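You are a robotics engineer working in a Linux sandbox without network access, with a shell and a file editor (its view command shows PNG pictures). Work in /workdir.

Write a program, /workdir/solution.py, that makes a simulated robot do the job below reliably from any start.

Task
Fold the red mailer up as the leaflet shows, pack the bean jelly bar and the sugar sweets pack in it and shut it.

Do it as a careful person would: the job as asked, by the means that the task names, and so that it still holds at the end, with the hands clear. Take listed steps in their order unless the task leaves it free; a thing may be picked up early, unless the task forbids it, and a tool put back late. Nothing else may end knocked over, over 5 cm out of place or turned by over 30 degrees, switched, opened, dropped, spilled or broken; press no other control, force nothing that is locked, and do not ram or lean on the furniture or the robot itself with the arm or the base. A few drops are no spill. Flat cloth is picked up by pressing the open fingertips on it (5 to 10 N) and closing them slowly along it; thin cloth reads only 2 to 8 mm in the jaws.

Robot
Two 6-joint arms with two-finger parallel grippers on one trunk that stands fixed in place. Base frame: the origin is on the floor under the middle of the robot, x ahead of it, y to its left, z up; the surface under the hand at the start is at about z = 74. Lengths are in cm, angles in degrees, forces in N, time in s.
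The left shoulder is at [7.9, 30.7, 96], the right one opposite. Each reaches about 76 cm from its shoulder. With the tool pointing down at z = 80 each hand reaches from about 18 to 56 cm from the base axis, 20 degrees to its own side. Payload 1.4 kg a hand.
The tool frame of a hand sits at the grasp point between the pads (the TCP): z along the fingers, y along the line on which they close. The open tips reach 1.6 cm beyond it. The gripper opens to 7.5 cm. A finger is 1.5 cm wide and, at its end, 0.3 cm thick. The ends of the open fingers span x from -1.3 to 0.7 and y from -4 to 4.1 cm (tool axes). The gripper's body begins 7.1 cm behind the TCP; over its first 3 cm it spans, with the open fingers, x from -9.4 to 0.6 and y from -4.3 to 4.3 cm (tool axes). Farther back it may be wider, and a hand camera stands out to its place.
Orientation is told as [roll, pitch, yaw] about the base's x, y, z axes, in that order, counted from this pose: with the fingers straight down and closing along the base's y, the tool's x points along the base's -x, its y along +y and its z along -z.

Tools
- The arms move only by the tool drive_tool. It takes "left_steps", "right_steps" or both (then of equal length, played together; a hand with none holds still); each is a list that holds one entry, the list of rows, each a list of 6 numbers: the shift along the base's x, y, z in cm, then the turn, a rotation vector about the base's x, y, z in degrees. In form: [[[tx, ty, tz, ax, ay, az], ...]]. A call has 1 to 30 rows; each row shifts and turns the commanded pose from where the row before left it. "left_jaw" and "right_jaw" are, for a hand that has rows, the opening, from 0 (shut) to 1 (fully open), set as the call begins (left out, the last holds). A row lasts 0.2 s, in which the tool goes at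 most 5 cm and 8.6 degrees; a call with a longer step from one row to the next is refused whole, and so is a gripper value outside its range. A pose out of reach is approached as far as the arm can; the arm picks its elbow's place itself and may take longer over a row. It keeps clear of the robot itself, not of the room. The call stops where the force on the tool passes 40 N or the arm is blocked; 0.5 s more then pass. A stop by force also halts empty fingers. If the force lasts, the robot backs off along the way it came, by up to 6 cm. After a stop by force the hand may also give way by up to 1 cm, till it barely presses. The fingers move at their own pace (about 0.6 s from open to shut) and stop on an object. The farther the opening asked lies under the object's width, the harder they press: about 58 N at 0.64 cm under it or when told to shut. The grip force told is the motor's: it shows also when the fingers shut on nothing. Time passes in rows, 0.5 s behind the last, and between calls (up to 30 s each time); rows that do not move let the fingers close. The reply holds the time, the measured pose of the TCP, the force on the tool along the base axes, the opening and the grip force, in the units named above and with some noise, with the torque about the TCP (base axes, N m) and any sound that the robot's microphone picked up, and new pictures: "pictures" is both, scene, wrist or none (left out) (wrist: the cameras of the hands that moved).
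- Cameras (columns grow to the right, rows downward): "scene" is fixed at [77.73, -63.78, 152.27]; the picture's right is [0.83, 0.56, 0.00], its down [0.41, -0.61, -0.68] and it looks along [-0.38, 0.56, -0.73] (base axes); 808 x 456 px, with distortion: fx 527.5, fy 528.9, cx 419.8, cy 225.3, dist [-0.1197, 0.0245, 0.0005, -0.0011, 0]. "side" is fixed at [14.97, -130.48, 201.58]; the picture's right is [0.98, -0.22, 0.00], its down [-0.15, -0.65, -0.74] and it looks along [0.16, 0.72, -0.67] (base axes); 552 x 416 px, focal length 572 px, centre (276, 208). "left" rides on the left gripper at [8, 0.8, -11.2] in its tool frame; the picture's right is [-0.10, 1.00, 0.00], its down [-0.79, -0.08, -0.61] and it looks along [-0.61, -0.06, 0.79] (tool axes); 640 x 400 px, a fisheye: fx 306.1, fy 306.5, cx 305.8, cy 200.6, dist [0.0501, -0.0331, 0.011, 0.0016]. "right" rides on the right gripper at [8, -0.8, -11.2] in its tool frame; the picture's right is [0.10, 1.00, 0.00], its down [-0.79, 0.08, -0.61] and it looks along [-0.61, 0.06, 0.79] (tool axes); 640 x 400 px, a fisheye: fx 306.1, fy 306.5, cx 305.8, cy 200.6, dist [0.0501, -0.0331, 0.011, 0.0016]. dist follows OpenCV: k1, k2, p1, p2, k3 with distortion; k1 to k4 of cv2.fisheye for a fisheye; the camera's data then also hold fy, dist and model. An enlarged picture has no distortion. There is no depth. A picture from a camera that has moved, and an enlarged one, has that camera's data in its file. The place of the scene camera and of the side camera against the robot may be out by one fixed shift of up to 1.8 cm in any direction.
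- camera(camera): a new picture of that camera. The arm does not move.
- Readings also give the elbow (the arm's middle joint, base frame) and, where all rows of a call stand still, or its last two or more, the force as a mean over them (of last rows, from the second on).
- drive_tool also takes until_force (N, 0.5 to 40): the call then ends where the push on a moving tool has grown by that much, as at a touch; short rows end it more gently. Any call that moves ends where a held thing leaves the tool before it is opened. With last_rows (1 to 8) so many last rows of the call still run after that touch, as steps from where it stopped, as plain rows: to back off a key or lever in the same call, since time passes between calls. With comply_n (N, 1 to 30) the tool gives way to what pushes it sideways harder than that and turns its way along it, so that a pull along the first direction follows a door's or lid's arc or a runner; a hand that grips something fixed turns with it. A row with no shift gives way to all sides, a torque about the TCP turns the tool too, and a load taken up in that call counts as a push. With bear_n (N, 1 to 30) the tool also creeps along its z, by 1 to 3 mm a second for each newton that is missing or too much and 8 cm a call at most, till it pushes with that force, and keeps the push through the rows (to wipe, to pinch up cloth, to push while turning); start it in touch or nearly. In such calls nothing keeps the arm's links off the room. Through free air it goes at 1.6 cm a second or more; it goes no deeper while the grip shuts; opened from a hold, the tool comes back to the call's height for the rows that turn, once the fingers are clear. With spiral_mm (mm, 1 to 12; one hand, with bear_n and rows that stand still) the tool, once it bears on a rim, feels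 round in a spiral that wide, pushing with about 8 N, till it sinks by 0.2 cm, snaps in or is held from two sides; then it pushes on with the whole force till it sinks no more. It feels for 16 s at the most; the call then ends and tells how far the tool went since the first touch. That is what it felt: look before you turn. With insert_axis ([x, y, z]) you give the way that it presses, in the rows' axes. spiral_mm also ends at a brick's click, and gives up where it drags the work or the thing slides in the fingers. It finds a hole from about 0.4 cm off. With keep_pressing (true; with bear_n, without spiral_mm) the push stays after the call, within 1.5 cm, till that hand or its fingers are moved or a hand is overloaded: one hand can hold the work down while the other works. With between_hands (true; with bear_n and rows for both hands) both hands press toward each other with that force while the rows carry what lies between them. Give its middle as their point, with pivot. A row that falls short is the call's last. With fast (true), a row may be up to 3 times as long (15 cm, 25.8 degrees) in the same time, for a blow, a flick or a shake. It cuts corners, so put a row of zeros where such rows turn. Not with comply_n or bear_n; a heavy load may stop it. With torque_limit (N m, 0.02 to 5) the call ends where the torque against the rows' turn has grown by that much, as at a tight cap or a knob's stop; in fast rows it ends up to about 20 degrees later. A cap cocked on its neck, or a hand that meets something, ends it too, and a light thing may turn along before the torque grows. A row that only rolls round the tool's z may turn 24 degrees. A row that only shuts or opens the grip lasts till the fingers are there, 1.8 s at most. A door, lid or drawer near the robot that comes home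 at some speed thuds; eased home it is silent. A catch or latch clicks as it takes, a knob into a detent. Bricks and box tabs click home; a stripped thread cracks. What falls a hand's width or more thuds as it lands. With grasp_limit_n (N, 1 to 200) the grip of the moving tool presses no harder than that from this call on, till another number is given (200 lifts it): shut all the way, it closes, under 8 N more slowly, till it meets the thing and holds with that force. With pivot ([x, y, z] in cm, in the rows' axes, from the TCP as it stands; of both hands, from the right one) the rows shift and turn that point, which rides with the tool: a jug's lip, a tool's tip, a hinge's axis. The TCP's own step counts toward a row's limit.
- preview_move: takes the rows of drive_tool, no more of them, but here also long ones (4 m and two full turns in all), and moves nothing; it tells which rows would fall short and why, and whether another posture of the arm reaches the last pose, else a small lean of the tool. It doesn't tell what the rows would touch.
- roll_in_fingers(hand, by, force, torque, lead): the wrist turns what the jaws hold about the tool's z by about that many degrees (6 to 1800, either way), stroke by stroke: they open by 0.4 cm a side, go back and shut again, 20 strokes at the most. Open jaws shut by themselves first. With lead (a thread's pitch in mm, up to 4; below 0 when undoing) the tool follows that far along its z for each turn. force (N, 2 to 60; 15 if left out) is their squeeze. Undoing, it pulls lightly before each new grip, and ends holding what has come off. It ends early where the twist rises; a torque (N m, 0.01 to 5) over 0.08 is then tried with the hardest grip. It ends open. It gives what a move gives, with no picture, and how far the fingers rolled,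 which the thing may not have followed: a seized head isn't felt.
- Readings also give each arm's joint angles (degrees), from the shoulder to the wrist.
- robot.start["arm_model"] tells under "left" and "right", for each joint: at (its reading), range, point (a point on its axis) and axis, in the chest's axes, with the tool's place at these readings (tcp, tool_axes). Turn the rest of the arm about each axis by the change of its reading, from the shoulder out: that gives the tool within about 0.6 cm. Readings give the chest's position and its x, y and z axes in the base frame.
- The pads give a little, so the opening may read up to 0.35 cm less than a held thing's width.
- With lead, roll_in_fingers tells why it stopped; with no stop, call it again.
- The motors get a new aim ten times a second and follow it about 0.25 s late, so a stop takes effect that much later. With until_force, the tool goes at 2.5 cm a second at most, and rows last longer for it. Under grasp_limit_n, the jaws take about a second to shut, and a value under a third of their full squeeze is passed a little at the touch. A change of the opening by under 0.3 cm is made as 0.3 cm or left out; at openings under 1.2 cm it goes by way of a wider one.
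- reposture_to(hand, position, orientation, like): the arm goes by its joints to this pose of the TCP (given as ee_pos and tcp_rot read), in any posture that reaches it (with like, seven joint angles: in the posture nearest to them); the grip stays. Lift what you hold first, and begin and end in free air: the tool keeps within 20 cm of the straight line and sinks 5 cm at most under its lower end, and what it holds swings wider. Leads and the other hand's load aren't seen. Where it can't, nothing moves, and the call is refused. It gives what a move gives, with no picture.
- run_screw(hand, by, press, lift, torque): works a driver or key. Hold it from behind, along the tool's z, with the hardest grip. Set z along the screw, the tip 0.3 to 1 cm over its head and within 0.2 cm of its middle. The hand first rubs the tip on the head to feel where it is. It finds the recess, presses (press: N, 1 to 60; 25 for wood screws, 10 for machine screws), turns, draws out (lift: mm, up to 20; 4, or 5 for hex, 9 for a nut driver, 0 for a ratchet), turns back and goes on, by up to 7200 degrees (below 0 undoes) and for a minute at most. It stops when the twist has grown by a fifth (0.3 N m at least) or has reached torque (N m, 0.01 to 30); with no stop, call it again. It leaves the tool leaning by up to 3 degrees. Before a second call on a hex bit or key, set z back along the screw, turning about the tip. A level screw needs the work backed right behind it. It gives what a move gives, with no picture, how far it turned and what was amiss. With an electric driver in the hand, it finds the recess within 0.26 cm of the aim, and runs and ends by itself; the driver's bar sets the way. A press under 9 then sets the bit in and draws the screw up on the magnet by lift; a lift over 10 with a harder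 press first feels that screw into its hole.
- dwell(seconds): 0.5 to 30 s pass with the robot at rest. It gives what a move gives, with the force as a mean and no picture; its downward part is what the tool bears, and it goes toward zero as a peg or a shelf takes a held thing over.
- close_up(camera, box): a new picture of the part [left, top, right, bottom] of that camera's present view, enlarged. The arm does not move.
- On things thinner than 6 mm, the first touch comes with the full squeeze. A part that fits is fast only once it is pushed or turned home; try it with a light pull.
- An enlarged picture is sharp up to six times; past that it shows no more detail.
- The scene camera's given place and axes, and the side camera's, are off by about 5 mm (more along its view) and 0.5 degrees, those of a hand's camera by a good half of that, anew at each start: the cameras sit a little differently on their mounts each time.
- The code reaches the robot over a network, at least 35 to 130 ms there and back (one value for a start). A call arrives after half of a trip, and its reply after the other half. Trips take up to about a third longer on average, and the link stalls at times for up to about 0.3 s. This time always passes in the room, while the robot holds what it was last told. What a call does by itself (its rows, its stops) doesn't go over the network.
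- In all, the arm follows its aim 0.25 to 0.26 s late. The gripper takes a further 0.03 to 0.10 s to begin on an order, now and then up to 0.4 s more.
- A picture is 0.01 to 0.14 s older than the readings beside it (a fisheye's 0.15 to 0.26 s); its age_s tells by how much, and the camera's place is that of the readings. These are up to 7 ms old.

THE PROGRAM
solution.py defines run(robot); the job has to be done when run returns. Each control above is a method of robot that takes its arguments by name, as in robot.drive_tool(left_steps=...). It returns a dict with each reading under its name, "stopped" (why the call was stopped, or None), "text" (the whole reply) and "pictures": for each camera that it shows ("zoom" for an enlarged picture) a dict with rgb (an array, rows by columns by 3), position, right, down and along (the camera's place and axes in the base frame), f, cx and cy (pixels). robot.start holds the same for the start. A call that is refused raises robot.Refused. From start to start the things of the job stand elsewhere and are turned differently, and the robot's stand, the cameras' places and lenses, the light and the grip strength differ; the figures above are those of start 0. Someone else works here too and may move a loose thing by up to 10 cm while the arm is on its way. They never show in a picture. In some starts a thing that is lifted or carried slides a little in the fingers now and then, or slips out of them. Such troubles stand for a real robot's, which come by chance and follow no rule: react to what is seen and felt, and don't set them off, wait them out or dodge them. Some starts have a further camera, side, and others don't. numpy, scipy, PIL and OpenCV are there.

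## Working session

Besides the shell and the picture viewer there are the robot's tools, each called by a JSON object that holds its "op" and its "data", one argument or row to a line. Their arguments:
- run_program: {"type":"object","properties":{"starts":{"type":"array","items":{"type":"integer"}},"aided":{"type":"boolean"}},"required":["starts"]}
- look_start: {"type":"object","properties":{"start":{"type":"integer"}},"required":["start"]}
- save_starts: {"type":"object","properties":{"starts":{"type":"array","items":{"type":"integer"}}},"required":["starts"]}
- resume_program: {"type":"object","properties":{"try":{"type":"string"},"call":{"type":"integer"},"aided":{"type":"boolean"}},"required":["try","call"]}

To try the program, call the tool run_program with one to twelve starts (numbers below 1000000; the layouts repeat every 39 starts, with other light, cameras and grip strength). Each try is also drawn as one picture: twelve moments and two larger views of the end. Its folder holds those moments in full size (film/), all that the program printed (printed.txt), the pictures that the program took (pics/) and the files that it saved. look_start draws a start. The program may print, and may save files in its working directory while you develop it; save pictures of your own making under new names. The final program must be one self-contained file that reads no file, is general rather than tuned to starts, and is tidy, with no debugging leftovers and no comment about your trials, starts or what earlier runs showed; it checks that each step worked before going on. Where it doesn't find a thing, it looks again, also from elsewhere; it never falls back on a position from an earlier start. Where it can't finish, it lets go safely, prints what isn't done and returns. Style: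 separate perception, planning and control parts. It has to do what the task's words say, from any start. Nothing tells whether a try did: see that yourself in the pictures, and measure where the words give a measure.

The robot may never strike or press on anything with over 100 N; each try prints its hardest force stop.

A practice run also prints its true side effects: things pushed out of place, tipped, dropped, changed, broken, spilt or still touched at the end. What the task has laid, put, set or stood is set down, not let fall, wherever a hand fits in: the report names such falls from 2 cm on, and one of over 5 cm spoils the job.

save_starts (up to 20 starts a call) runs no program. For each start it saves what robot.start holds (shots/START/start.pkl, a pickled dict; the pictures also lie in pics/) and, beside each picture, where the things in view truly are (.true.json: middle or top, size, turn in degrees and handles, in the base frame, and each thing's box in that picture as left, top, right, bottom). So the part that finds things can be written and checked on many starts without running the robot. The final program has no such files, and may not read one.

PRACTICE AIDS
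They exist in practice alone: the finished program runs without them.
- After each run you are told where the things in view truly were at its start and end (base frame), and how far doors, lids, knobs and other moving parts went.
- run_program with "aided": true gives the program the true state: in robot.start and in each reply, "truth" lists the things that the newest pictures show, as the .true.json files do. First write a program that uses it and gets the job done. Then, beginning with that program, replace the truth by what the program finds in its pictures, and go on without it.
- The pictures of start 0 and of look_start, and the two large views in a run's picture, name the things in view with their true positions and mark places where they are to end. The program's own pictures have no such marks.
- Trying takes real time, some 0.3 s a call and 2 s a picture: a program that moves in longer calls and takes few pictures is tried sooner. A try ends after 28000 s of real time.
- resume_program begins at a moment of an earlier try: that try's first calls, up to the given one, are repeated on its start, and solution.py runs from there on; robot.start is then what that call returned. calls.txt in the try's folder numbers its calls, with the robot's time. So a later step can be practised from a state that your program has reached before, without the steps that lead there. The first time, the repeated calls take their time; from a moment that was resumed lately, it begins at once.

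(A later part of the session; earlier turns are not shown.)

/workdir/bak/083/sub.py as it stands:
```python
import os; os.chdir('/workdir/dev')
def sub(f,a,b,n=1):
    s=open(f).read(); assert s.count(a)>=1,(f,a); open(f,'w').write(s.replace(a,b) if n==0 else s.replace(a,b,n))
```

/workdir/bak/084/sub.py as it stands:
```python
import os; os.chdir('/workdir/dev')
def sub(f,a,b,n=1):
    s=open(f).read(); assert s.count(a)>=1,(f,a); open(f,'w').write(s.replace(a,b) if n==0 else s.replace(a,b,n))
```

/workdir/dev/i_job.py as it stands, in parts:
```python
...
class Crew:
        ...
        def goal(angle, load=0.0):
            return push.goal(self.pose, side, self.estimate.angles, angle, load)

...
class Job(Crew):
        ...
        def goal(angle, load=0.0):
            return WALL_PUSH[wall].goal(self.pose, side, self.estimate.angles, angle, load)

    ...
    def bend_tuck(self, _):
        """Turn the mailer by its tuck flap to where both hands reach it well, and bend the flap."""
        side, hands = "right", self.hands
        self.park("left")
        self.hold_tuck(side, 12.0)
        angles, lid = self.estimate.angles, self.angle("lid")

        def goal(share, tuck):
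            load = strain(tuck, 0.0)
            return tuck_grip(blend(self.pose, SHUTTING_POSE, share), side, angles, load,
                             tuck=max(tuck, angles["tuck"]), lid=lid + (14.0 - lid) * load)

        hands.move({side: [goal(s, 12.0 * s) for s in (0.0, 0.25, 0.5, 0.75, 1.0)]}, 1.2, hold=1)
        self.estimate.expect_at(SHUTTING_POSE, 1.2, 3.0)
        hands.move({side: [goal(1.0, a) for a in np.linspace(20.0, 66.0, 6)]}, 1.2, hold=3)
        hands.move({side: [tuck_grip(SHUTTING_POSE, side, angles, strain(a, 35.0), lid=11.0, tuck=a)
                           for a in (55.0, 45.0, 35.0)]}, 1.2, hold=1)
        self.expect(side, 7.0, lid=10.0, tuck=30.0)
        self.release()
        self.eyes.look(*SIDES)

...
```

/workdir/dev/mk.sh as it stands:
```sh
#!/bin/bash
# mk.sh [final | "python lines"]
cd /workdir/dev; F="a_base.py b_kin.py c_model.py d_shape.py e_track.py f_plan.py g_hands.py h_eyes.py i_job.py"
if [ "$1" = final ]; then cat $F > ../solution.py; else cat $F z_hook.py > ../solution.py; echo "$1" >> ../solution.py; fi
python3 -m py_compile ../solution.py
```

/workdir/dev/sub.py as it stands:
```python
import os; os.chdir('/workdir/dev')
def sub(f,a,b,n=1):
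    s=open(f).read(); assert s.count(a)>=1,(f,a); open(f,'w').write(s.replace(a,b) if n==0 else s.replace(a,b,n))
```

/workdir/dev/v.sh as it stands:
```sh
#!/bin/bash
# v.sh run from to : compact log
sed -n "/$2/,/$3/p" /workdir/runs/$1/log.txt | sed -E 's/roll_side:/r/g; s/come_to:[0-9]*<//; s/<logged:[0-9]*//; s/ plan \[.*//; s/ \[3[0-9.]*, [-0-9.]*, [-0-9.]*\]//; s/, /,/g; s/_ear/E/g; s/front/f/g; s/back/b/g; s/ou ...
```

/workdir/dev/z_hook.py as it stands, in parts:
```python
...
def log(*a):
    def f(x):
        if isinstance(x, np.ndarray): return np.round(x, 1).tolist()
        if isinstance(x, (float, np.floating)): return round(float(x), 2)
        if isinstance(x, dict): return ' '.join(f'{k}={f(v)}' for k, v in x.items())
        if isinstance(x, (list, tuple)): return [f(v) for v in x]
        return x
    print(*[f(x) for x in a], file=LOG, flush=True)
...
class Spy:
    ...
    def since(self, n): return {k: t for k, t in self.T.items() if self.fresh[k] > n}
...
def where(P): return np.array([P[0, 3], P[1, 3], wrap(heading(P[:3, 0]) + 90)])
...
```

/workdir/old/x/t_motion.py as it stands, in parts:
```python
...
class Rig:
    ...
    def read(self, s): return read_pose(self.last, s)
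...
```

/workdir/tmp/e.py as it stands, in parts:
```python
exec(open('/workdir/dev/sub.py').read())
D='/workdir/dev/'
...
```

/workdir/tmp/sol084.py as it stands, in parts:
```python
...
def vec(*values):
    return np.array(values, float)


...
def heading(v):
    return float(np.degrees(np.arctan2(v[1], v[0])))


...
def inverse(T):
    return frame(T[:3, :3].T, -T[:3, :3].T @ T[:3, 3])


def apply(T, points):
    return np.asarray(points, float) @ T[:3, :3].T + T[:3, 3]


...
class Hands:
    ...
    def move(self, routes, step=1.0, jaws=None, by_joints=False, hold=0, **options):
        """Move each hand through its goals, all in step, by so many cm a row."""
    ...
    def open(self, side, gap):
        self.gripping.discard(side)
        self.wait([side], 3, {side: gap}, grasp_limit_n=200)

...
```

```bash
cd /workdir/dev; cat z_hook.py; cat ../tmp/items.py; ls ../runs | tail -20
```

```text
# dev-only hooks
import pickle, os, sys, time, traceback
LOG = open('log.txt', 'a')
OPT = dict(override=True, resume=None, until=None, keep=True)
def log(*a):
    def f(x):
        if isinstance(x, np.ndarray): return np.round(x, 1).tolist()
        if isinstance(x, (float, np.floating)): return round(float(x), 2)
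        if isinstance(x, dict): return ' '.join(f'{k}={f(v)}' for k, v in x.items())
        if isinstance(x, (list, tuple)): return [f(v) for v in x]
        return x
    print(*[f(x) for x in a], file=LOG, flush=True)
TRUE_NAMES = {'inner wall': 'inner', 'front ear': 'front_ear', 'back ear': 'back_ear', 'wall top': 'rim', 'outer wall': 'outer', 'front wall': 'front', 'back wall': 'back', 'lid': 'lid', 'lid wing': 'wing', 'tuck flap': 'tuck'}
def short(n):
    w = n.split()[2:]; tag = {'left': 'L', 'right': 'R'}.get(w[0], '')
    return TRUE_NAMES[' '.join(w[1:] if tag else w)] + tag
def caller(depth=2, n=3):
    f = sys._getframe(depth); w = []
    while f:
        if f.f_code.co_name not in ('<lambda>', 'persist', 'call', 'send', 'move', 'wrapped', 'hooked_look', '<dictcomp>', '<listcomp>') and isinstance(f.f_locals.get('self'), Crew): w.append(f'{f.f_code.co_name}:{f.f_lineno}')
        f = f.f_back
    return '<'.join(w[:n])
class Spy:
    def __init__(self, robot):
        self.r = robot; self.start = robot.start; self.Refused = robot.Refused; self.n = 0; self.T = {}; self.fresh = {}; self.last = robot.start; self.note(robot.start); self.calls = open('where.txt', 'a')
    def note(self, r):
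        for t in r.get('truth', []) or []:
            if r.get('pictures') or t['name'] not in self.T: self.T[t['name']] = t; self.fresh[t['name']] = self.n
    def __getattr__(self, name):
        def call(**kw):
            r = getattr(self.r, name)(**kw); self.n += 1; self.note(r)
            if 'left_ee_pos' in r: self.last = r
            L = self.last; m = [s for s in SIDES if s + '_steps' in kw]
            print(self.n, round(L['t'], 1), name, kw.get('camera', ''), caller(), *[f"{s[0]}{len(kw[s + '_steps'][0])} p{np.round(L[s + '_ee_pos'], 1).tolist()} F{np.round(L[s + '_ft_force']).astype(int).tolist()} g{L[s + '_finger_gap']} M{np.round(L[s + '_torque'], 1).tolist()}" for s in m], file=self.calls, flush=True)
            for line in r.get('text', '').split('\n'):
                if line.strip() and not line.startswith(('t:', 'left_', 'right_', 'chest', 'truth', 'stops so far')) and name not in ('camera', 'close_up', 'preview_move') and 'joints allow' not in line: log(f'  [{self.n}] !', line[:200], caller(n=2))
            return r
        return call
    def since(self, n): return {k: t for k, t in self.T.items() if self.fresh[k] > n}
PIVOT_Y = {'back_ear': 9.86, 'front_ear': -9.86, 'wing': 19.35}
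def true_state(T, est):
    """true pose (or None), angles seen, and the floor's roll, in the estimate's terms"""
    raw = {short(n): t['now'] for n, t in T.items() if 'now' in t and n.startswith('red mailer')}
    A = {**est.angles, 'back': est.angles['back'] + est.angles['floor'], **raw, 'floor': 0.0}
    F = panel_frames(np.eye(4), A); P, Q = [], []
    for n, t in T.items():
        if 'now' in t and n.startswith('red mailer'):
            p = PANELS[short(n)]
            if all(k in raw or k == 'floor' for k in lineage(p.name)[:-1]) and (p.parent in (None, 'floor') or len(raw) < 8):
                c = p.point + EY * PIVOT_Y.get(p.name[:-1], 0)
                for d in (-5, 5): P.append(apply(F[p.name], c + d * p.axis)); Q.append(vec(*t['pivot']) + d * vec(*t['axis']))
    if len(P) < 4: return None, {k: v for k, v in raw.items() if k != 'back'}, 0.0
    P, Q = np.array(P), np.array(Q); R = Rotation.align_vectors(Q - Q.mean(0), P - P.mean(0))[0].as_matrix()
    M = frame(R, Q.mean(0) - R @ P.mean(0)); yaw = heading(R[:, 0]); L = rotvec(-EZ * yaw) @ R
    raw['floor'] = float(np.degrees(np.arctan2(-L[2, 1], L[1, 1])))
    if 'back' in raw: raw['back'] -= raw['floor']
    crease = apply(M, PANELS['back'].point); o = crease - rotvec(EZ * yaw) @ PANELS['back'].point
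    return flat_pose(o[0], o[1], TABLE, yaw), raw, (float(np.degrees(np.arcsin(R[2, 0]))), o[2] - TABLE)
def where(P): return np.array([P[0, 3], P[1, 3], wrap(heading(P[:3, 0]) + 90)])
_View = View.__init__
def _view_init(self, camera, data, reply):
    _View(self, camera, data, reply); self.raw = (camera, data, reply)
View.__init__ = _view_init
def packed_view(v):
    c, d, r = v.raw
    return c, {**d, 'rgb': cv2.imencode('.png', np.ascontiguousarray(d['rgb']), [cv2.IMWRITE_PNG_COMPRESSION, 1])[1]}, {a: b for a, b in r.items() if a not in ('pictures', 'text', 'truth')}
def snapshot(est): return dict(tune=est.tune.copy(), pose=est.pose.copy(), angles=dict(est.angles), cov=est.cov.copy(), filled=est.filled)
STAT = {}
_fit, _misfit = Estimate.fit, Silhouettes.misfit
def _hfit(self, *a, **k):
    STAT['match'] = r = _fit(self, *a, **k); return r
def _hmis(self):
    STAT['mis'] = r = _misfit(self); return r
Estimate.fit, Silhouettes.misfit = _hfit, _hmis
def hook_eyes(name):
    inner = getattr(Eyes, name)
    def hooked_look(self, *a, **k):
        R, est = self.robot, self.estimate
        if getattr(self, 'inside', 0):
            log('    (lost)', STAT); return inner(self, *a, **k)
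        n0, prior, t0 = R.n, snapshot(est), time.process_time(); self.got = []; self.inside = 1; STAT.clear()
        try: return inner(self, *a, **k)
        finally:
            self.inside = 0; cpu = time.process_time() - t0; T = R.since(n0)
            P, A, roll = true_state(T, est); told = self.__dict__.setdefault('told', {})
            if OPT['keep']: pickle.dump(dict(kind=name, args=a, kw=k, prior=prior, post=snapshot(est), locked=set(self.locked), views=[packed_view(v) for v in self.got], truth=T, at=caller(1)), open(f'L{R.n:04d}.pkl', 'wb'))
            off = where(est.pose) - where(P) if P is not None else np.zeros(3); off[2] = wrap(off[2])
            shown = {}
            for key, v in est.angles.items():
                if key in A and abs(v - A[key]) > 3.0: shown[key] = f'{v:.0f}(T{A[key]:.0f})'; told[key] = v
                elif abs(v - told.get(key, 0)) > 3.0: shown[key] = f'{v:.0f}' + '?' * (key not in A and bool(T)); told[key] = v
            bad = np.linalg.norm(off[:2]) > 2.0 or abs(off[2]) > 5 or any(abs(est.angles[key] - v) > 14 for key, v in A.items())
            if name != 'tune' or bad or a[0] == 'right' and getattr(self, 'tn', 0) % 6 == 0:
                log(f"[{R.n}] {R.last['t']:.0f}s {caller(1, 2)}", where(est.pose), 'off', off if P is not None else '-', shown, f"m{STAT.get('match', 0):.2f}/{STAT.get('mis', 0):.2f} {cpu:.0f}s", *(['roll', roll] if P is not None and (abs(roll[0]) > 2 or abs(roll[1]) > .5) else []), 'BAD' * int(bad))
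            if name == 'tune' and a[0] == 'right': self.tn = getattr(self, 'tn', 0) + 1
            if bad and OPT['override'] and name != 'tune':
                est.tune, est.cov = prior['tune'], prior['cov']; est.expect(2.0, **A)
                if P is not None: est.expect_at(P, .6, 1.5)
    setattr(Eyes, name, hooked_look)
for _n in ('look', 'search', 'tune'): hook_eyes(_n)
for _n in ('view', 'enlarged'):
    def _wrap(inner):
        def wrapped(self, *a, **k):
            v = inner(self, *a, **k); self.__dict__.setdefault('got', []).append(v); del self.got[:-8]; return v
        return wrapped
    setattr(Eyes, _n, _wrap(getattr(Eyes, _n)))
_find_item = find_item
def find_item(item, estimate, view, centre, reach, level=TABLE):
    likeness, pose = _find_item(item, estimate, view, centre, reach); t = SPY.T.get(item.name)
    if OPT['keep']: pickle.dump(dict(item=item.name, prior=snapshot(estimate), views=[packed_view(view)], centre=centre, reach=reach, level=level, truth=t), open(f'I{SPY.n:04d}.pkl', 'wb'))
    log(f'  [{SPY.n}] {item.name[:4]} {view.camera} {likeness:.2f}', np.array([*pose[:2, 3], heading(pose[:3, 0])]), *(['true', t['centre'], t['yaw'], t['tilt'], 'old' * (SPY.fresh[item.name] < SPY.n)] if t else []))
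    return likeness, pose
_mishap = Mishap.__init__
def _hmishap(self, *a):
    _mishap(self, *a); log(f'  [{SPY.n}] MISHAP', *a, caller(1))
Mishap.__init__ = _hmishap
def save_job(job, tag):
    H, E = job.hands, job.eyes
    pickle.dump(dict(est=snapshot(job.estimate), hands={k: v for k, v in H.__dict__.items() if k not in ('robot', 'estimate', 'reply')}, n=SPY.n, T=SPY.T, fresh=SPY.fresh, last={a: b for a, b in H.reply.items() if a not in ('pictures', 'truth')},
                     fixed={c: {**p.__dict__, 'rgb': None} for c, p in E.fixed.items()}, places={i.name: p for i, p in E.places.items()}, locked=E.locked, eyes={k: v for k, v in E.__dict__.items() if k not in ('robot', 'estimate', 'hands', 'fixed', 'places', 'got')},
                     job={k: v for k, v in job.__dict__.items() if k not in ('estimate', 'hands', 'eyes', 'holding')}, holding=job.holding and (job.holding[0], job.holding[1].__name__), tag=tag), open(f'S{SPY.n:04d}.pkl', 'wb'))
def load_job(job, path):
    S = pickle.load(open(path, 'rb')); job.estimate.__dict__.update(S['est']); job.hands.__dict__.update(S['hands']); job.hands.reply = SPY.last = S['last']
    SPY.n, SPY.T, SPY.fresh = S['n'], S['T'], S['fresh']; job.__dict__.update(S['job']); job.eyes.__dict__.update(S['eyes'])
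    job.holding = S['holding'] and (S['holding'][0], globals()[S['holding'][1]])
    job.eyes.fixed = {}
    for c, d in S['fixed'].items(): p = Picture.__new__(Picture); p.__dict__.update(d); job.eyes.fixed[c] = p
    job.eyes.places = {i: S['places'][i.name] for i in (BAR, PACK) if i.name in S['places']}
_persist = Crew.persist
class Enough(BaseException): pass
def _hpersist(self, what, act, done, *a, **k):
    if OPT['resume']:
        if not what.startswith(OPT['resume'][1]): return
        load_job(self, OPT['resume'][0]); OPT['resume'] = None; RESUMED.append(1)
    if OPT['until'] and what.startswith(OPT['until']): save_job(self, what); log(f'== [{SPY.n}] until', what); raise Enough
    def logged(count):
        save_job(self, what); log(f'== [{SPY.n}] {what} #{count}'); act(count)
    return _persist(self, what, logged, done, *a, **k)
Crew.persist = _hpersist
RESUMED = []
for _n in ('survey', 'locate', 'free_hands', 'park', 'line_up'):
    def _skip(inner):
        def wrapped(self, *a, **k):
            if not OPT['resume']: return inner(self, *a, **k)
        return wrapped
    setattr(Job, _n, _skip(getattr(Job, _n)))
_run = run
def run(robot):
    global SPY
    SPY = Spy(robot); t0 = time.time()
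    if OPT['resume']: SPY.start = {**robot.start, 'pictures': robot.start.get('pictures') or {}}
    try: _run(SPY)
    except Enough: pass
    except Exception: log(traceback.format_exc()); print('CRASH')
    log('END', SPY.n, 'calls', SPY.last['t'], 's; real', round(time.time() - t0), 'cpu', round(time.process_time()))
def peek(job, tag, side=None, goal=None, cams=('scene', 'side', 'right', 'left'), box=None):
    n0 = SPY.n
    for c in cams:
        if c in job.eyes.fixed: job.eyes.enlarged(c)
        elif c in SIDES: job.eyes.view(c)
    P, A, roll = true_state(SPY.since(n0), job.estimate); told = job.__dict__.setdefault('peeked', {})
    ch = {k: round(v) for k, v in A.items() if abs(v - told.get(k, 0)) > 1.5}; told.update({k: A[k] for k in ch}); M = job.pose[:3, :3]
    log(f'[{SPY.n}] {tag}', where(P) if P is not None else '-', ch, *(['miss', job.hands.miss(side, goal) @ M, 'F', vec(*SPY.last[side + '_ft_force']) @ M, 'plan', goal.force @ M] if side else []))
OPT['peek'] = (); OPT['cams'] = ('scene', 'side')
_move = Hands.move
def _hmove(self, routes, *a, **k):
    _move(self, routes, *a, **k); f = sys._getframe(1)
    while f and not isinstance(f.f_locals.get('self'), Crew): f = f.f_back
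    if f and f.f_code.co_name in OPT['peek']:
        side = list(routes)[-1]; r = routes[side]; goal = r[-1] if isinstance(r, list) else r; job = f.f_locals['self']
        tip = apply(inverse(job.pose) @ self.pose(side), goal.point)
        peek(job, f'{f.f_code.co_name}:{f.f_lineno} g{self.gap(side)} at{np.round(tip, 1).tolist()}', side, goal, [side if c == 'own' else c for c in OPT['cams']])
Hands.move = _hmove
import pickle,glob,sys,numpy as np
exec(open('/workdir/dev/lib.py').read())
src=open('/workdir/dev/z_hook.py').read()
exec(src[src.index('TRUE_NAMES ='):src.index('def caller')]);exec(src[src.index('PIVOT_Y ='):src.index('_View = View')])
for r in sys.argv[1:]:
    print('##',r);last={}
    for f in sorted(glob.glob(f'/workdir/runs/{r}/L*.pkl'))[-26:]:
        S=pickle.load(open(f,'rb'));T=S['truth'];e=est_of(S['post'])
        P,A,roll=true_state(T,e)
        if P is None: continue
        out=[]
        for n in ('bean jelly bar','sugar sweets pack'):
            if n in T:
                p=apply(inverse(P),T[n]['centre']);yaw=(T[n]['yaw']-heading(P[:3,0])+90)%180-90
                if abs(p[0])<8 and (n not in last or np.abs(p[:2]-last[n][0]).max()>.15 or abs(yaw-last[n][1])>1.5): last[n]=p[:2],yaw;out.append(f'{n[:4]} {p[0]:.1f},{p[1]:.1f} {yaw:.0f}')
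        if out: print('  ',f[-8:-4],S['at'].split('<')[0 if 'come_to' not in S['at'] else 1][:16],*out)
081_start0
081_start13
081_start27
082_start0
083_start0
083_start13
083_start27
083_start9
084_start1
084_start10
084_start11
084_start12
084_start13
084_start2
084_start3
084_start4
084_start5
084_start6
084_start7
084_start8
```

```bash
cd /workdir; python3 tmp/items.py 084_start2 | tail -30; dev/v.sh 084_start2 'lay the sugar' 'ENDX' 200 | head -70
```

```text
## 084_start2
   0571 lay_in:2148 bean -0.1,3.0 -1
   0591 lay_in:2148 bean -0.0,3.6 -1 suga -0.3,-2.2 -1
   0676 bend_tuck:2185 bean -0.1,3.2 -3 suga -1.1,-3.2 -4
== [571] lay the sugar sweets pack in #0
  [572] suga right 0.84 [44.7,-39.2,0.0] true [44.1,-38.7,74.9] 0.0 0 
  [574] suga right 0.89 [44.7,-39.3,0.0] true [44.1,-38.7,74.9] 0.0 0 
[581] lay_in:2137 rimR=87(T82) iR=93(T97) rimL=87(T80) 
  [587] suga right 0.59 true [36.3,0.3,75.2] 90.0 0 
[591] lay_in:2148 off [0.6,-0.3,-0.0] rimR=87(T83) iR=93(T97) rimL=87(T80) iL=93(T99) 
== [591] bend the right wing #0
[595] grip_card:1712 rimR=87(T83) rimL=87(T80) iL=93(T99) 
[604] fold:1722 rimR=87(T83) iR=93(T97) rimL=87(T80) 
[626] fold:1731<fold_wing:2164 rimR=87(T83) iR=93(T97) wingR=91(T87) rimL=87(T80) 
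== [626] bend the left wing #0
[635] grip_card:1712 rimR=87(T83) iR=93(T97) wingR=87 rimL=87(T80) 
[642] fold:1722 rimR=87(T83) rimL=87(T80) iL=93(T99) 
[664] fold:1731<fold_wing:2164 lid=-3 rimR=87(T83) rimL=87(T80) iL=93(T99) wingL=86 
== [664] bend the tuck flap #0
[676] bend_tuck:2185 [40.0,-1.8,29.2] lid=10? tuck=26? rimR=87(T83) iR=93(T97) rimL=87(T80) iL=93(T99) 
== [676] bring the lid down #0
[680] lower_lid:2202 rimR=87(T83) iR=93(T97) rimL=87(T80) 
[694] lower_lid:2212 [40.0,-1.6,29.1] lid=46? rimR=87(T83) iR=93(T97) wingR=92(T88) rimL=87(T80) iL=93(T99) 
== [694] crease the tuck flap #0
[698] b_up:2220 tuck=29 wingR=92(T88) rimL=87(T80) iL=93(T99) 
[706] crease_tuck:2236 iR=93(T97) rimL=87(T80) iL=93(T99) 
[718] crease_tuck:2244 [40.3,-1.2,30.3] lid=43 tuck=53 iR=93(T97) rimL=87(T80) iL=93(T99) 
== [718] tuck the lid in #0
[722] tuck_in:2255 [40.5,-1.3,30.3] iR=93(T97) rimL=87(T80) iL=93(T99) 
[747] tuck_in:2271 [40.6,-1.4,32.1] lid=84? tuck=90(T96) rimR=87(T83) iR=93(T97) rimL=87(T80) iL=93(T99) wingL=90 
== [747] tuck the lid in #1
[751] tuck_in:2264 [40.6,-1.2,32.2] tuck=89(T96) rimR=87(T83) iR=93(T97) rimL=87(T80) iL=93(T99) 
[766] tuck_in:2271 [40.7,-1.5,32.2] tuck=89(T93) rimR=87(T83) iR=93(T97) rimL=87(T80) iL=93(T99) 
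== [766] tuck the lid in #2
[770] tuck_in:2264 [40.5,-1.5,32.3] tuck=89(T93) rimR=87(T83) iR=93(T97) rimL=87(T80) iL=93(T99) 
[785] tuck_in:2271 [40.7,-1.5,32.2] tuck=89(T93) rimR=87(T83) iR=93(T97) rimL=87(T80) iL=93(T99) 
== [785] tuck the lid in #3
[789] tuck_in:2264 [40.5,-1.5,32.3] tuck=89(T93) rimR=87(T83) iR=93(T97) rimL=87(T80) iL=93(T99) 
[804] tuck_in:2271 [40.7,-1.5,32.2] tuck=89(T93) rimR=87(T83) iR=93(T97) rimL=87(T80) iL=93(T99) 
END 804 calls 1389.5 s; real 2271 cpu 78
```

```bash
cd /workdir/dev; python3 - <<'E'
exec(open('/workdir/dev/sub.py').read())
sub('z_hook.py', """    log(f'[{SPY.n}] {tag}', where(P) if P is not None else '-', ch, *(""", """    if P is not None:
        for n in ('bean jelly bar', 'sugar sweets pack'):
            t = SPY.since(n0).get(n)
            if t and np.linalg.norm(vec(*t['centre'])[:2] - P[:2, 3]) < 9: ch[n[:4]] = [*np.round(apply(inverse(P), t['centre']), 1).tolist(), round((t['yaw'] - heading(P[:3, 0]) + 90) % 180 - 90), t['tilt']]
    log(f'[{SPY.n}] {tag}', where(P) if P is not None else '-', ch, *(""")
E
./mk.sh "OPT['override']=False; OPT['resume']=('/workdir/runs/084_start2/S0664.pkl','bend the tuck'); OPT['until']='bring the lid'; OPT['peek']=('bend_tuck','leave','hold_tuck'); OPT['cams']=('scene','side','left')"; ls ../runs/084_start2/S06*; sed -n 660,680p ../runs/084_start2/where.txt | cut -c1-200
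```

```text
../runs/084_start2/S0626.pkl
../runs/084_start2/S0664.pkl
../runs/084_start2/S0676.pkl
../runs/084_start2/S0694.pkl
660 1207.5 drive_tool  fold:1728<fold_wing:2164<logged:2431 l12 p[41.8, 12.5, 88.0] F[-4, -1, 0] g0.0 M[0.0, 0.0, 0.0]
661 1208.8 drive_tool  fold:1729<fold_wing:2164<logged:2431 l4 p[40.9, 17.5, 91.2] F[0, 0, -1] g0.0 M[0.1, -0.0, 0.0]
662 1208.8 close_up scene fold:1731<fold_wing:2164<logged:2431
663 1208.8 close_up side fold:1731<fold_wing:2164<logged:2431
664 1208.8 camera left fold:1731<fold_wing:2164<logged:2431
665 1213.4 drive_tool  travel:1643<park:1651<bend_tuck:2169 l16 p[30.1, 31.9, 97.2] F[2, 0, 1] g0.0 M[-0.0, 0.0, 0.0]
666 1216.8 drive_tool  bend_tuck:2178<logged:2431<_hpersist:2432 r14 p[44.0, -2.7, 96.7] F[6, 3, 3] g0.21 M[0.1, 0.2, -0.2]
667 1220.6 drive_tool  bend_tuck:2180<logged:2431<_hpersist:2432 r16 p[40.5, -4.8, 92.5] F[-2, 1, 5] g0.2 M[-0.1, 0.2, -0.1]
668 1222.8 drive_tool  bend_tuck:2181<logged:2431<_hpersist:2432 r8 p[41.7, -3.9, 95.3] F[-2, -1, 0] g0.21 M[0.2, 0.0, -0.0]
669 1223.5 drive_tool  leave:1668<release:1680<bend_tuck:2184 r1 p[41.7, -3.9, 95.3] F[-2, -2, 0] g0.21 M[0.1, 0.0, -0.0]
670 1224.9 drive_tool  leave:1670<release:1680<bend_tuck:2184 r3 p[41.7, -3.9, 95.3] F[-3, -1, 0] g3.51 M[0.0, -0.0, -0.0]
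671 1226.4 drive_tool  leave:1674<release:1680<bend_tuck:2184 r4 p[41.0, -9.0, 98.5] F[2, 2, -1] g3.51 M[-0.1, -0.0, -0.0]
672 1230.4 drive_tool  travel:1643<park:1651<leave:1675 r17 p[29.2, -31.4, 96.8] F[-1, 0, 0] g3.51 M[0.0, -0.0, 0.0]
673 1230.4 close_up scene bend_tuck:2185<logged:2431<_hpersist:2432
674 1230.4 close_up side bend_tuck:2185<logged:2431<_hpersist:2432
675 1230.4 camera left bend_tuck:2185<logged:2431<_hpersist:2432
676 1230.4 camera right bend_tuck:2185<logged:2431<_hpersist:2432
677 1234.6 drive_tool  travel:1643<come_to:1656<lower_lid:2202 r13 p[42.4, -2.9, 100.9] F[-5, -3, -3] g0.0 M[0.0, 0.0, 0.0]
678 1234.6 close_up scene come_to:1657<lower_lid:2202<logged:2431
679 1234.6 close_up side come_to:1657<lower_lid:2202<logged:2431
680 1234.6 camera right come_to:1657<lower_lid:2202<logged:2431
```

{"op": "resume_program", "data": {
  "try": "084_start2",
  "call": 664,
  "aided": true
}}

```text
start 2: the program ran to its end; ended at 1232 s after 31 calls; force stops 0; side effects: none; picture: runs/085_start2/film.png
truly, at the start (base frame, cm): red mailer middle [35.8, 10.4, 74.1], turned -127.0 degrees; bean jelly bar middle [51.9, 41.3, 74.9], turned -161.0 degrees; red mailer inside top [36.1, 10.2, 74.3], turned -127.0 degrees; sugar sweets pack middle [34.2, -24.0, 74.9], turned -46.0 degrees; red mailer right outer wall middle [27.4, -0.8, 74.1], turned to 0.0 degrees (shut 90.0, open 0.0); red mailer right wall top middle [25.3, -3.6, 74.1], turned to 0.0 degrees (shut 90.0, open 0.0); red mailer right inner wall middle [23.3, -6.4, 74.1], turned to 0.0 degrees (shut 90.0, open 0.0); red mailer right back ear middle [35.5, -6.2, 74.1], turned to 0.0 degrees (shut 90.0, open 0.0); red mailer right front ear middle [20.0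, 5.3, 74.1], turned to -0.0 degrees (shut 90.0, open 0.0); red mailer back wall middle [43.6, 4.5, 74.1], turned to -0.0 degrees (shut 90.0, open 0.0); red mailer front wall middle [27.9, 16.2, 74.1], turned to 0.0 degrees (shut 90.0, open 0.0); red mailer right lid wing middle [44.3, -11.0, 74.1], turned to 0.0 degrees (shut 90.0, open 0.0); red mailer lid middle [51.4, -1.2, 74.1], turned to -0.0 degrees (shut 90.0, open 0.0); red mailer left outer wall middle [44.1, 21.6, 74.1], turned to 0.0 degrees (shut 90.0, open 0.0); red mailer left back ear middle [51.6, 15.4, 74.1], turned to 0.0 degrees (shut 90.0, open 0.0); red mailer left front ear middle [36.0, 27.0, 74.1], turned to -0.0 degrees (shut 90.0, open 0.0)
truly, at the end (base frame, cm): red mailer middle [39.7, -1.2, 74.1], turned -61.0 degrees; bean jelly bar middle [42.4, 0.5, 75.2], turned 116.0 degrees; red mailer inside top [40.0, -1.0, 74.3], turned -61.0 degrees; sugar sweets pack middle [36.3, -1.8, 75.2], turned 115.0 degrees; red mailer left lid wing middle [37.6, 8.9, 86.6], turned to 86.6 degrees (shut 90.0, open 0.0); red mailer left wall top middle [34.6, 8.0, 80.5], turned to 80.5 degrees (shut 90.0, open 0.0); red mailer right front ear middle [41.6, -12.2, 77.2], turned to 89.6 degrees (shut 90.0, open 0.0); red mailer left back ear middle [37.7, 9.7, 77.1], turned to 89.6 degrees (shut 90.0, open 0.0); red mailer right wall top middle [44.8, -10.4, 80.5], turned to 82.7 degrees (shut 90.0, open 0.0); red mailer right lid wing middle [47.2, -8.2, 86.6], turned to 87.2 degrees (shut 90.0, open 0.0); red mailer left outer wall middle [34.4, 8.3, 77.3], turned to 89.6 degrees (shut 90.0, open 0.0); red mailer left inner wall middle [34.7, 7.6, 77.5], turned to 98.8 degrees (shut 90.0, open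 0.0); red mailer right outer wall middle [45.0, -10.7, 77.3], turned to 89.6 degrees (shut 90.0, open 0.0); red mailer right inner wall middle [44.7, -10.1, 77.4], turned to 96.6 degrees (shut 90.0, open 0.0); red mailer front wall middle [33.9, -4.5, 77.3], turned to 89.5 degrees (shut 90.0, open 0.0); red mailer tuck flap middle [42.1, 0.1, 95.5], turned to 27.2 degrees (shut 90.0, open 0.0)
truly, parts that move: red mailer right outer wall turns from 90 (shut) to 0 (open) degrees: 0 at the start, 0 to 90.8 on the way, 89.6 at the end; red mailer right wall top turns from 90 (shut) to 0 (open) degrees: 0 at the start, 0 to 99.8 on the way, 82.7 at the end; red mailer right inner wall turns from 90 (shut) to 0 (open) degrees: 0 at the start, 0 to 109.5 on the way, 96.6 at the end; red mailer right back ear turns from 90 (shut) to 0 (open) degrees: 0 at the start, 0 to 142.6 on the way, 89.6 at the end; red mailer right front ear turns from 90 (shut) to 0 (open) degrees: -0 at the start, -26.4 to 151.6 on the way, 89.6 at the end; red mailer back wall turns from 90 (shut) to 0 (open) degrees: -0 at the start, -0 to 130.7 on the way, 91.2 at the end; red mailer front wall turns from 90 (shut) to 0 (open) degrees: 0 at the start, 0 to 147.2 on the way, 89.5 at the end; red mailer right lid wing turns from 90 (shut) to 0 (open) degrees: 0 at the start, -2.4 to 167 on the way, 87.2 at the end
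```

```bash
cd /workdir; cut -c1-420 runs/085_start2/log.txt
```

```text
    (lost) match=0.63 mis=0.25
[4] 1209s fold_sides:2121 [37.9, -0.0, 0.0] off [-0.5, -0.1, -0.1] front=89? back=89 front_earR=90? back_earR=90 outerR=90? rimR=87(T83) innerR=93? wingR=0(T87) front_earL=90 back_earL=90 outerL=90 rimL=87(T80) innerL=93(T99) wingL=1(T87) m0.64/0.25 1s BAD
== [664] bend the tuck flap #0
[669] bend_tuck:2178 g0.21 at[-0.8, 5.3, 19.1] [39.9, -0.8, 28.7] outerR=90 rimR=83 innerR=97 back_earR=90 front_earR=90 back=92 front=90 wingR=87 lid=10 rimL=80 wingL=87 tuck=7 bean=[-0.1, 3.3, 1.3, -3, 0] suga=[-1.2, -3.0, 1.2, -4, 0] miss [0.0, -0.5, 0.2] F [-2.1, 3.9, 1.5] plan [-0.4, 0.6, -2.4]
[673] bend_tuck:2180 g0.2 at[0.2, 3.7, 18.4] [40.1, -0.7, 29.6] lid=20 tuck=56 bean=[-0.1, 3.2, 1.2, -3, 0] suga=[-1.1, -3.2, 1.2, -4, 0] miss [-0.2, 0.2, 0.6] F [0.8, -0.1, 4.6] plan [0.0, 1.2, -4.0]
[677] bend_tuck:2181 g0.2 at[0.1, 4.4, 19.0] [39.7, -1.3, 29.3] lid=14 tuck=29 bean=[-0.2, 3.2, 1.2, -3, 0] suga=[-1.2, -3.2, 1.2, -4, 0] miss [-0.1, 0.1, 0.2] F [0.8, -3.9, 0.2] plan [0.0, 0.0, 0.0]
[681] leave:1668 g0.2 at[2.0, 2.5, 20.9] [39.7, -1.3, 29.3] bean=[-0.2, 3.2, 1.2, -3, 0] suga=[-1.2, -3.2, 1.2, -4, 0] miss [-0.1, 0.1, 0.2] F [-0.3, -2.3, 0.7] plan [0.0, 0.0, 0.0]
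[686] leave:1674 g3.5 at[6.1, -0.6, 24.0] [39.7, -1.3, 29.3] lid=8 tuck=27 bean=[-0.2, 3.2, 1.2, -3, 0] suga=[-1.2, -3.2, 1.2, -4, 0] miss [-0.1, 0.2, 0.1] F [0.5, 3.1, -0.7] plan [0.0, 0.0, 0.0]
[691] 1232s bend_tuck:2185<logged:2431 [40.0, -1.8, 29.4] off [0.3, -0.5, 0.1] lid=11? tuck=25? rimR=87(T83) innerR=93(T97) rimL=87(T80) innerL=93(T99) m0.77/0.05 1s 
== [691] until bring the lid down
END 691 calls 1232.1 s; real 57 cpu 4
```

```bash
cd /workdir/dev; cp i_job.py /tmp/i_job.keep; python3 - <<'E'
exec(open('/workdir/dev/sub.py').read())
sub('i_job.py', """        hands.move({side: [goal(s, 12.0 * s) for s in (0.0, 0.25, 0.5, 0.75, 1.0)]}, 1.2, hold=1)
""", """        for s in np.linspace(0, 1, 9):
            hands.move({side: goal(s, 12.0 * s)}, 1.2, hold=1)
""")
sub('z_hook.py', "where(P) if P is not None else '-', ch, *(", "where(P) if P is not None else '-', roll, ch, *(")
E
./mk.sh "OPT['override']=False; OPT['resume']=('/workdir/runs/084_start2/S0664.pkl','bend the tuck'); OPT['until']='bring the lid'; OPT['peek']=('bend_tuck',); OPT['cams']=('scene','side','left')"; cp /tmp/i_job.keep i_job.py
```

```text
(no output)
```

{"op": "resume_program", "data": {
  "try": "084_start2",
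  "call": 664,
  "aided": true
}}

```text
start 2: the program ran to its end; ended at 1240 s after 57 calls; force stops 0; side effects: none; picture: runs/086_start2/film.png
truly, at the start (base frame, cm): red mailer middle [35.8, 10.4, 74.1], turned -127.0 degrees; bean jelly bar middle [51.9, 41.3, 74.9], turned -161.0 degrees; red mailer inside top [36.1, 10.2, 74.3], turned -127.0 degrees; sugar sweets pack middle [34.2, -24.0, 74.9], turned -46.0 degrees; red mailer right outer wall middle [27.4, -0.8, 74.1], turned to 0.0 degrees (shut 90.0, open 0.0); red mailer right wall top middle [25.3, -3.6, 74.1], turned to 0.0 degrees (shut 90.0, open 0.0); red mailer right inner wall middle [23.3, -6.4, 74.1], turned to 0.0 degrees (shut 90.0, open 0.0); red mailer right back ear middle [35.5, -6.2, 74.1], turned to 0.0 degrees (shut 90.0, open 0.0); red mailer right front ear middle [20.0, 5.3, 74.1], turned to -0.0 degrees (shut 90.0, open 0.0); red mailer back wall middle [43.6, 4.5, 74.1], turned to -0.0 degrees (shut 90.0, open 0.0); red mailer front wall middle [27.9, 16.2, 74.1], turned to 0.0 degrees (shut 90.0, open 0.0); red mailer right lid wing middle [44.3, -11.0, 74.1], turned to 0.0 degrees (shut 90.0, open 0.0); red mailer lid middle [51.4, -1.2, 74.1], turned to -0.0 degrees (shut 90.0, open 0.0); red mailer left outer wall middle [44.1, 21.6, 74.1], turned to 0.0 degrees (shut 90.0, open 0.0); red mailer left back ear middle [51.6, 15.4, 74.1], turned to 0.0 degrees (shut 90.0, open 0.0); red mailer left front ear middle [36.0, 27.0, 74.1], turned to -0.0 degrees (shut 90.0, open 0.0)
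truly, at the end (base frame, cm): red mailer middle [39.6, -1.3, 74.1], turned -61.0 degrees; bean jelly bar middle [42.4, 0.4, 75.2], turned 117.0 degrees; red mailer inside top [40.0, -1.1, 74.3], turned -61.0 degrees; sugar sweets pack middle [36.5, -1.7, 75.2], turned 115.0 degrees; red mailer left lid wing middle [37.6, 8.9, 86.7], turned to 86.6 degrees (shut 90.0, open 0.0); red mailer left wall top middle [34.5, 7.9, 80.5], turned to 80.4 degrees (shut 90.0, open 0.0); red mailer right wall top middle [44.8, -10.4, 80.5], turned to 82.6 degrees (shut 90.0, open 0.0); red mailer right lid wing middle [47.2, -8.2, 86.7], turned to 87.2 degrees (shut 90.0, open 0.0); red mailer left outer wall middle [34.3, 8.2, 77.3], turned to 89.6 degrees (shut 90.0, open 0.0); red mailer left inner wall middle [34.7, 7.6, 77.5], turned to 98.8 degrees (shut 90.0, open 0.0); red mailer right outer wall middle [45.0, -10.7, 77.3], turned to 89.6 degrees (shut 90.0, open 0.0); red mailer right inner wall middle [44.6, -10.1, 77.4], turned to 96.7 degrees (shut 90.0, open 0.0); red mailer front wall middle [33.8, -4.5, 77.3], turned to 89.5 degrees (shut 90.0, open 0.0); red mailer tuck flap middle [42.1, 0.2, 95.5], turned to 27.8 degrees (shut 90.0, open 0.0); red mailer lid middle [44.5, 1.5, 86.9], turned to 7.6 degrees (shut 90.0, open 0.0); red mailer back wall middle [45.4, 2.0, 77.3], turned to 91.2 degrees (shut 90.0, open 0.0)
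truly, parts that move: red mailer right outer wall turns from 90 (shut) to 0 (open) degrees: 0 at the start, 0 to 89.6 on the way, 89.6 at the end; red mailer right wall top turns from 90 (shut) to 0 (open) degrees: 0 at the start, 0 to 82.6 on the way, 82.6 at the end; red mailer right inner wall turns from 90 (shut) to 0 (open) degrees: 0 at the start, 0 to 96.7 on the way, 96.7 at the end; red mailer right back ear turns from 90 (shut) to 0 (open) degrees: 0 at the start, 0 to 89.6 on the way, 89.6 at the end; red mailer right front ear turns from 90 (shut) to 0 (open) degrees: -0 at the start, -0 to 89.6 on the way, 89.6 at the end; red mailer back wall turns from 90 (shut) to 0 (open) degrees: -0 at the start, -0 to 91.2 on the way, 91.2 at the end; red mailer front wall turns from 90 (shut) to 0 (open) degrees: 0 at the start, 0 to 89.5 on the way, 89.5 at the end; red mailer right lid wing turns from 90 (shut) to 0 (open) degrees: 0 at the start, 0 to 87.3 on the way, 87.2 at the end
```

```bash
cd /workdir; tail -n +3 runs/086_start2/log.txt | cut -c1-330
```

```text
== [664] bend the tuck flap #0
[669] bend_tuck:2179 g0.2 at[0.2, 7.5, 19.3] [38.4, 0.1, 0.1] [-0.0, 0.08] outerR=90 rimR=83 innerR=97 back_earR=90 front_earR=90 back=89 front=89 wingR=87 lid=-3 back_earL=90 rimL=80 wingL=87 bean=[0.0, 3.6, 1.3, -1, 0] suga=[-0.3, -2.2, 1.2, -1, 0] miss [-0.2, 0.1, 0.1] F [0.6, -1.5, 0.1] plan [0.0, 0.0, 0.0]
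[673] bend_tuck:2179 g0.2 at[-0.1, 7.4, 19.3] [38.8, -0.1, 2.9] [-0.0, -0.02] lid=-1 bean=[0.0, 3.6, 1.2, -1, 0] suga=[-0.4, -2.3, 1.2, -1, 0] miss [-0.1, -0.0, 0.1] F [2.4, -5.0, -0.6] plan [-0.0, 0.1, -0.3]
[677] bend_tuck:2179 g0.21 at[-0.3, 7.2, 19.3] [39.0, -0.2, 6.6] [-0.0, -0.02] innerL=99 bean=[-0.0, 3.5, 1.2, -1, 0] suga=[-0.4, -2.4, 1.2, -2, 0] miss [-0.1, -0.1, 0.1] F [-0.3, 3.0, 0.0] plan [-0.0, 0.2, -0.6]
[681] bend_tuck:2179 g0.21 at[-0.5, 6.9, 19.3] [39.2, -0.4, 10.2] [-0.0, -0.02] lid=2 tuck=2 bean=[-0.1, 3.5, 1.2, -1, 0] suga=[-0.5, -2.4, 1.2, -2, 0] miss [-0.1, -0.2, 0.1] F [0.2, 0.7, -0.6] plan [-0.1, 0.3, -0.9]
[685] bend_tuck:2179 g0.21 at[-0.7, 6.7, 19.3] [39.4, -0.5, 13.8] [-0.0, -0.02] bean=[-0.0, 3.5, 1.2, -1, 0] suga=[-0.6, -2.5, 1.2, -3, 0] miss [-0.0, -0.3, 0.1] F [-1.5, 5.9, 2.8] plan [-0.1, 0.3, -1.2]
[689] bend_tuck:2179 g0.21 at[-0.8, 6.4, 19.3] [39.6, -0.7, 17.5] [-0.0, -0.02] lid=5 tuck=4 bean=[-0.1, 3.4, 1.2, -2, 0] suga=[-0.8, -2.6, 1.2, -4, 0] miss [-0.1, -0.4, 0.1] F [-0.9, 4.1, 1.5] plan [-0.1, 0.4, -1.5]
[693] bend_tuck:2179 g0.21 at[-0.8, 6.0, 19.2] [39.7, -0.8, 21.0] [0.16, 0.07] back=91 bean=[-0.1, 3.4, 1.2, -2, 0] suga=[-1.0, -2.8, 1.2, -3, 0] miss [-0.0, -0.4, 0.1] F [-1.4, 4.8, 1.7] plan [-0.2, 0.5, -1.8]
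[697] bend_tuck:2179 g0.21 at[-0.8, 5.7, 19.2] [39.9, -0.8, 25.2] [0.16, 0.07] lid=8 tuck=7 bean=[-0.1, 3.3, 1.3, -2, 0] suga=[-1.0, -2.9, 1.2, -4, 0] miss [-0.1, -0.5, 0.1] F [-2.4, 3.2, 0.7] plan [-0.3, 0.6, -2.1]
[701] bend_tuck:2179 g0.21 at[-0.8, 5.2, 19.1] [39.9, -0.8, 29.2] [0.16, 0.07] lid=9 bean=[-0.2, 3.2, 1.3, -2, 0] suga=[-1.2, -3.0, 1.2, -4, 0] miss [0.0, -0.4, 0.2] F [-2.3, 2.7, 0.2] plan [-0.4, 0.6, -2.4]
[705] bend_tuck:2181 g0.2 at[0.2, 3.8, 18.5] [40.0, -0.8, 29.9] [-0.0, -0.02] lid=20 tuck=57 bean=[-0.1, 3.2, 1.2, -2, 0] suga=[-1.2, -3.0, 1.2, -4, 0] miss [-0.2, 0.1, 0.5] F [-0.3, -0.9, 5.0] plan [0.0, 1.2, -4.0]
[709] bend_tuck:2182 g0.2 at[0.2, 4.4, 19.0] [39.6, -1.3, 29.5] [0.16, 0.07] lid=14 tuck=30 bean=[-0.1, 3.2, 1.3, -2, 0] suga=[-1.2, -2.9, 1.2, -4, 0] miss [-0.2, 0.1, 0.1] F [-0.7, -2.2, -0.4] plan [0.0, 0.0, 0.0]
[717] 1240s bend_tuck:2186<logged:2432 [40.0, -1.8, 29.4] off [0.4, -0.5, -0.0] lid=10 tuck=26 rimR=87(T83) innerR=93(T97) rimL=87(T80) innerL=93(T99) wingL=89 m0.81/0.06 1s 
== [717] until bring the lid down
END 717 calls 1239.5 s; real 93 cpu 3
```

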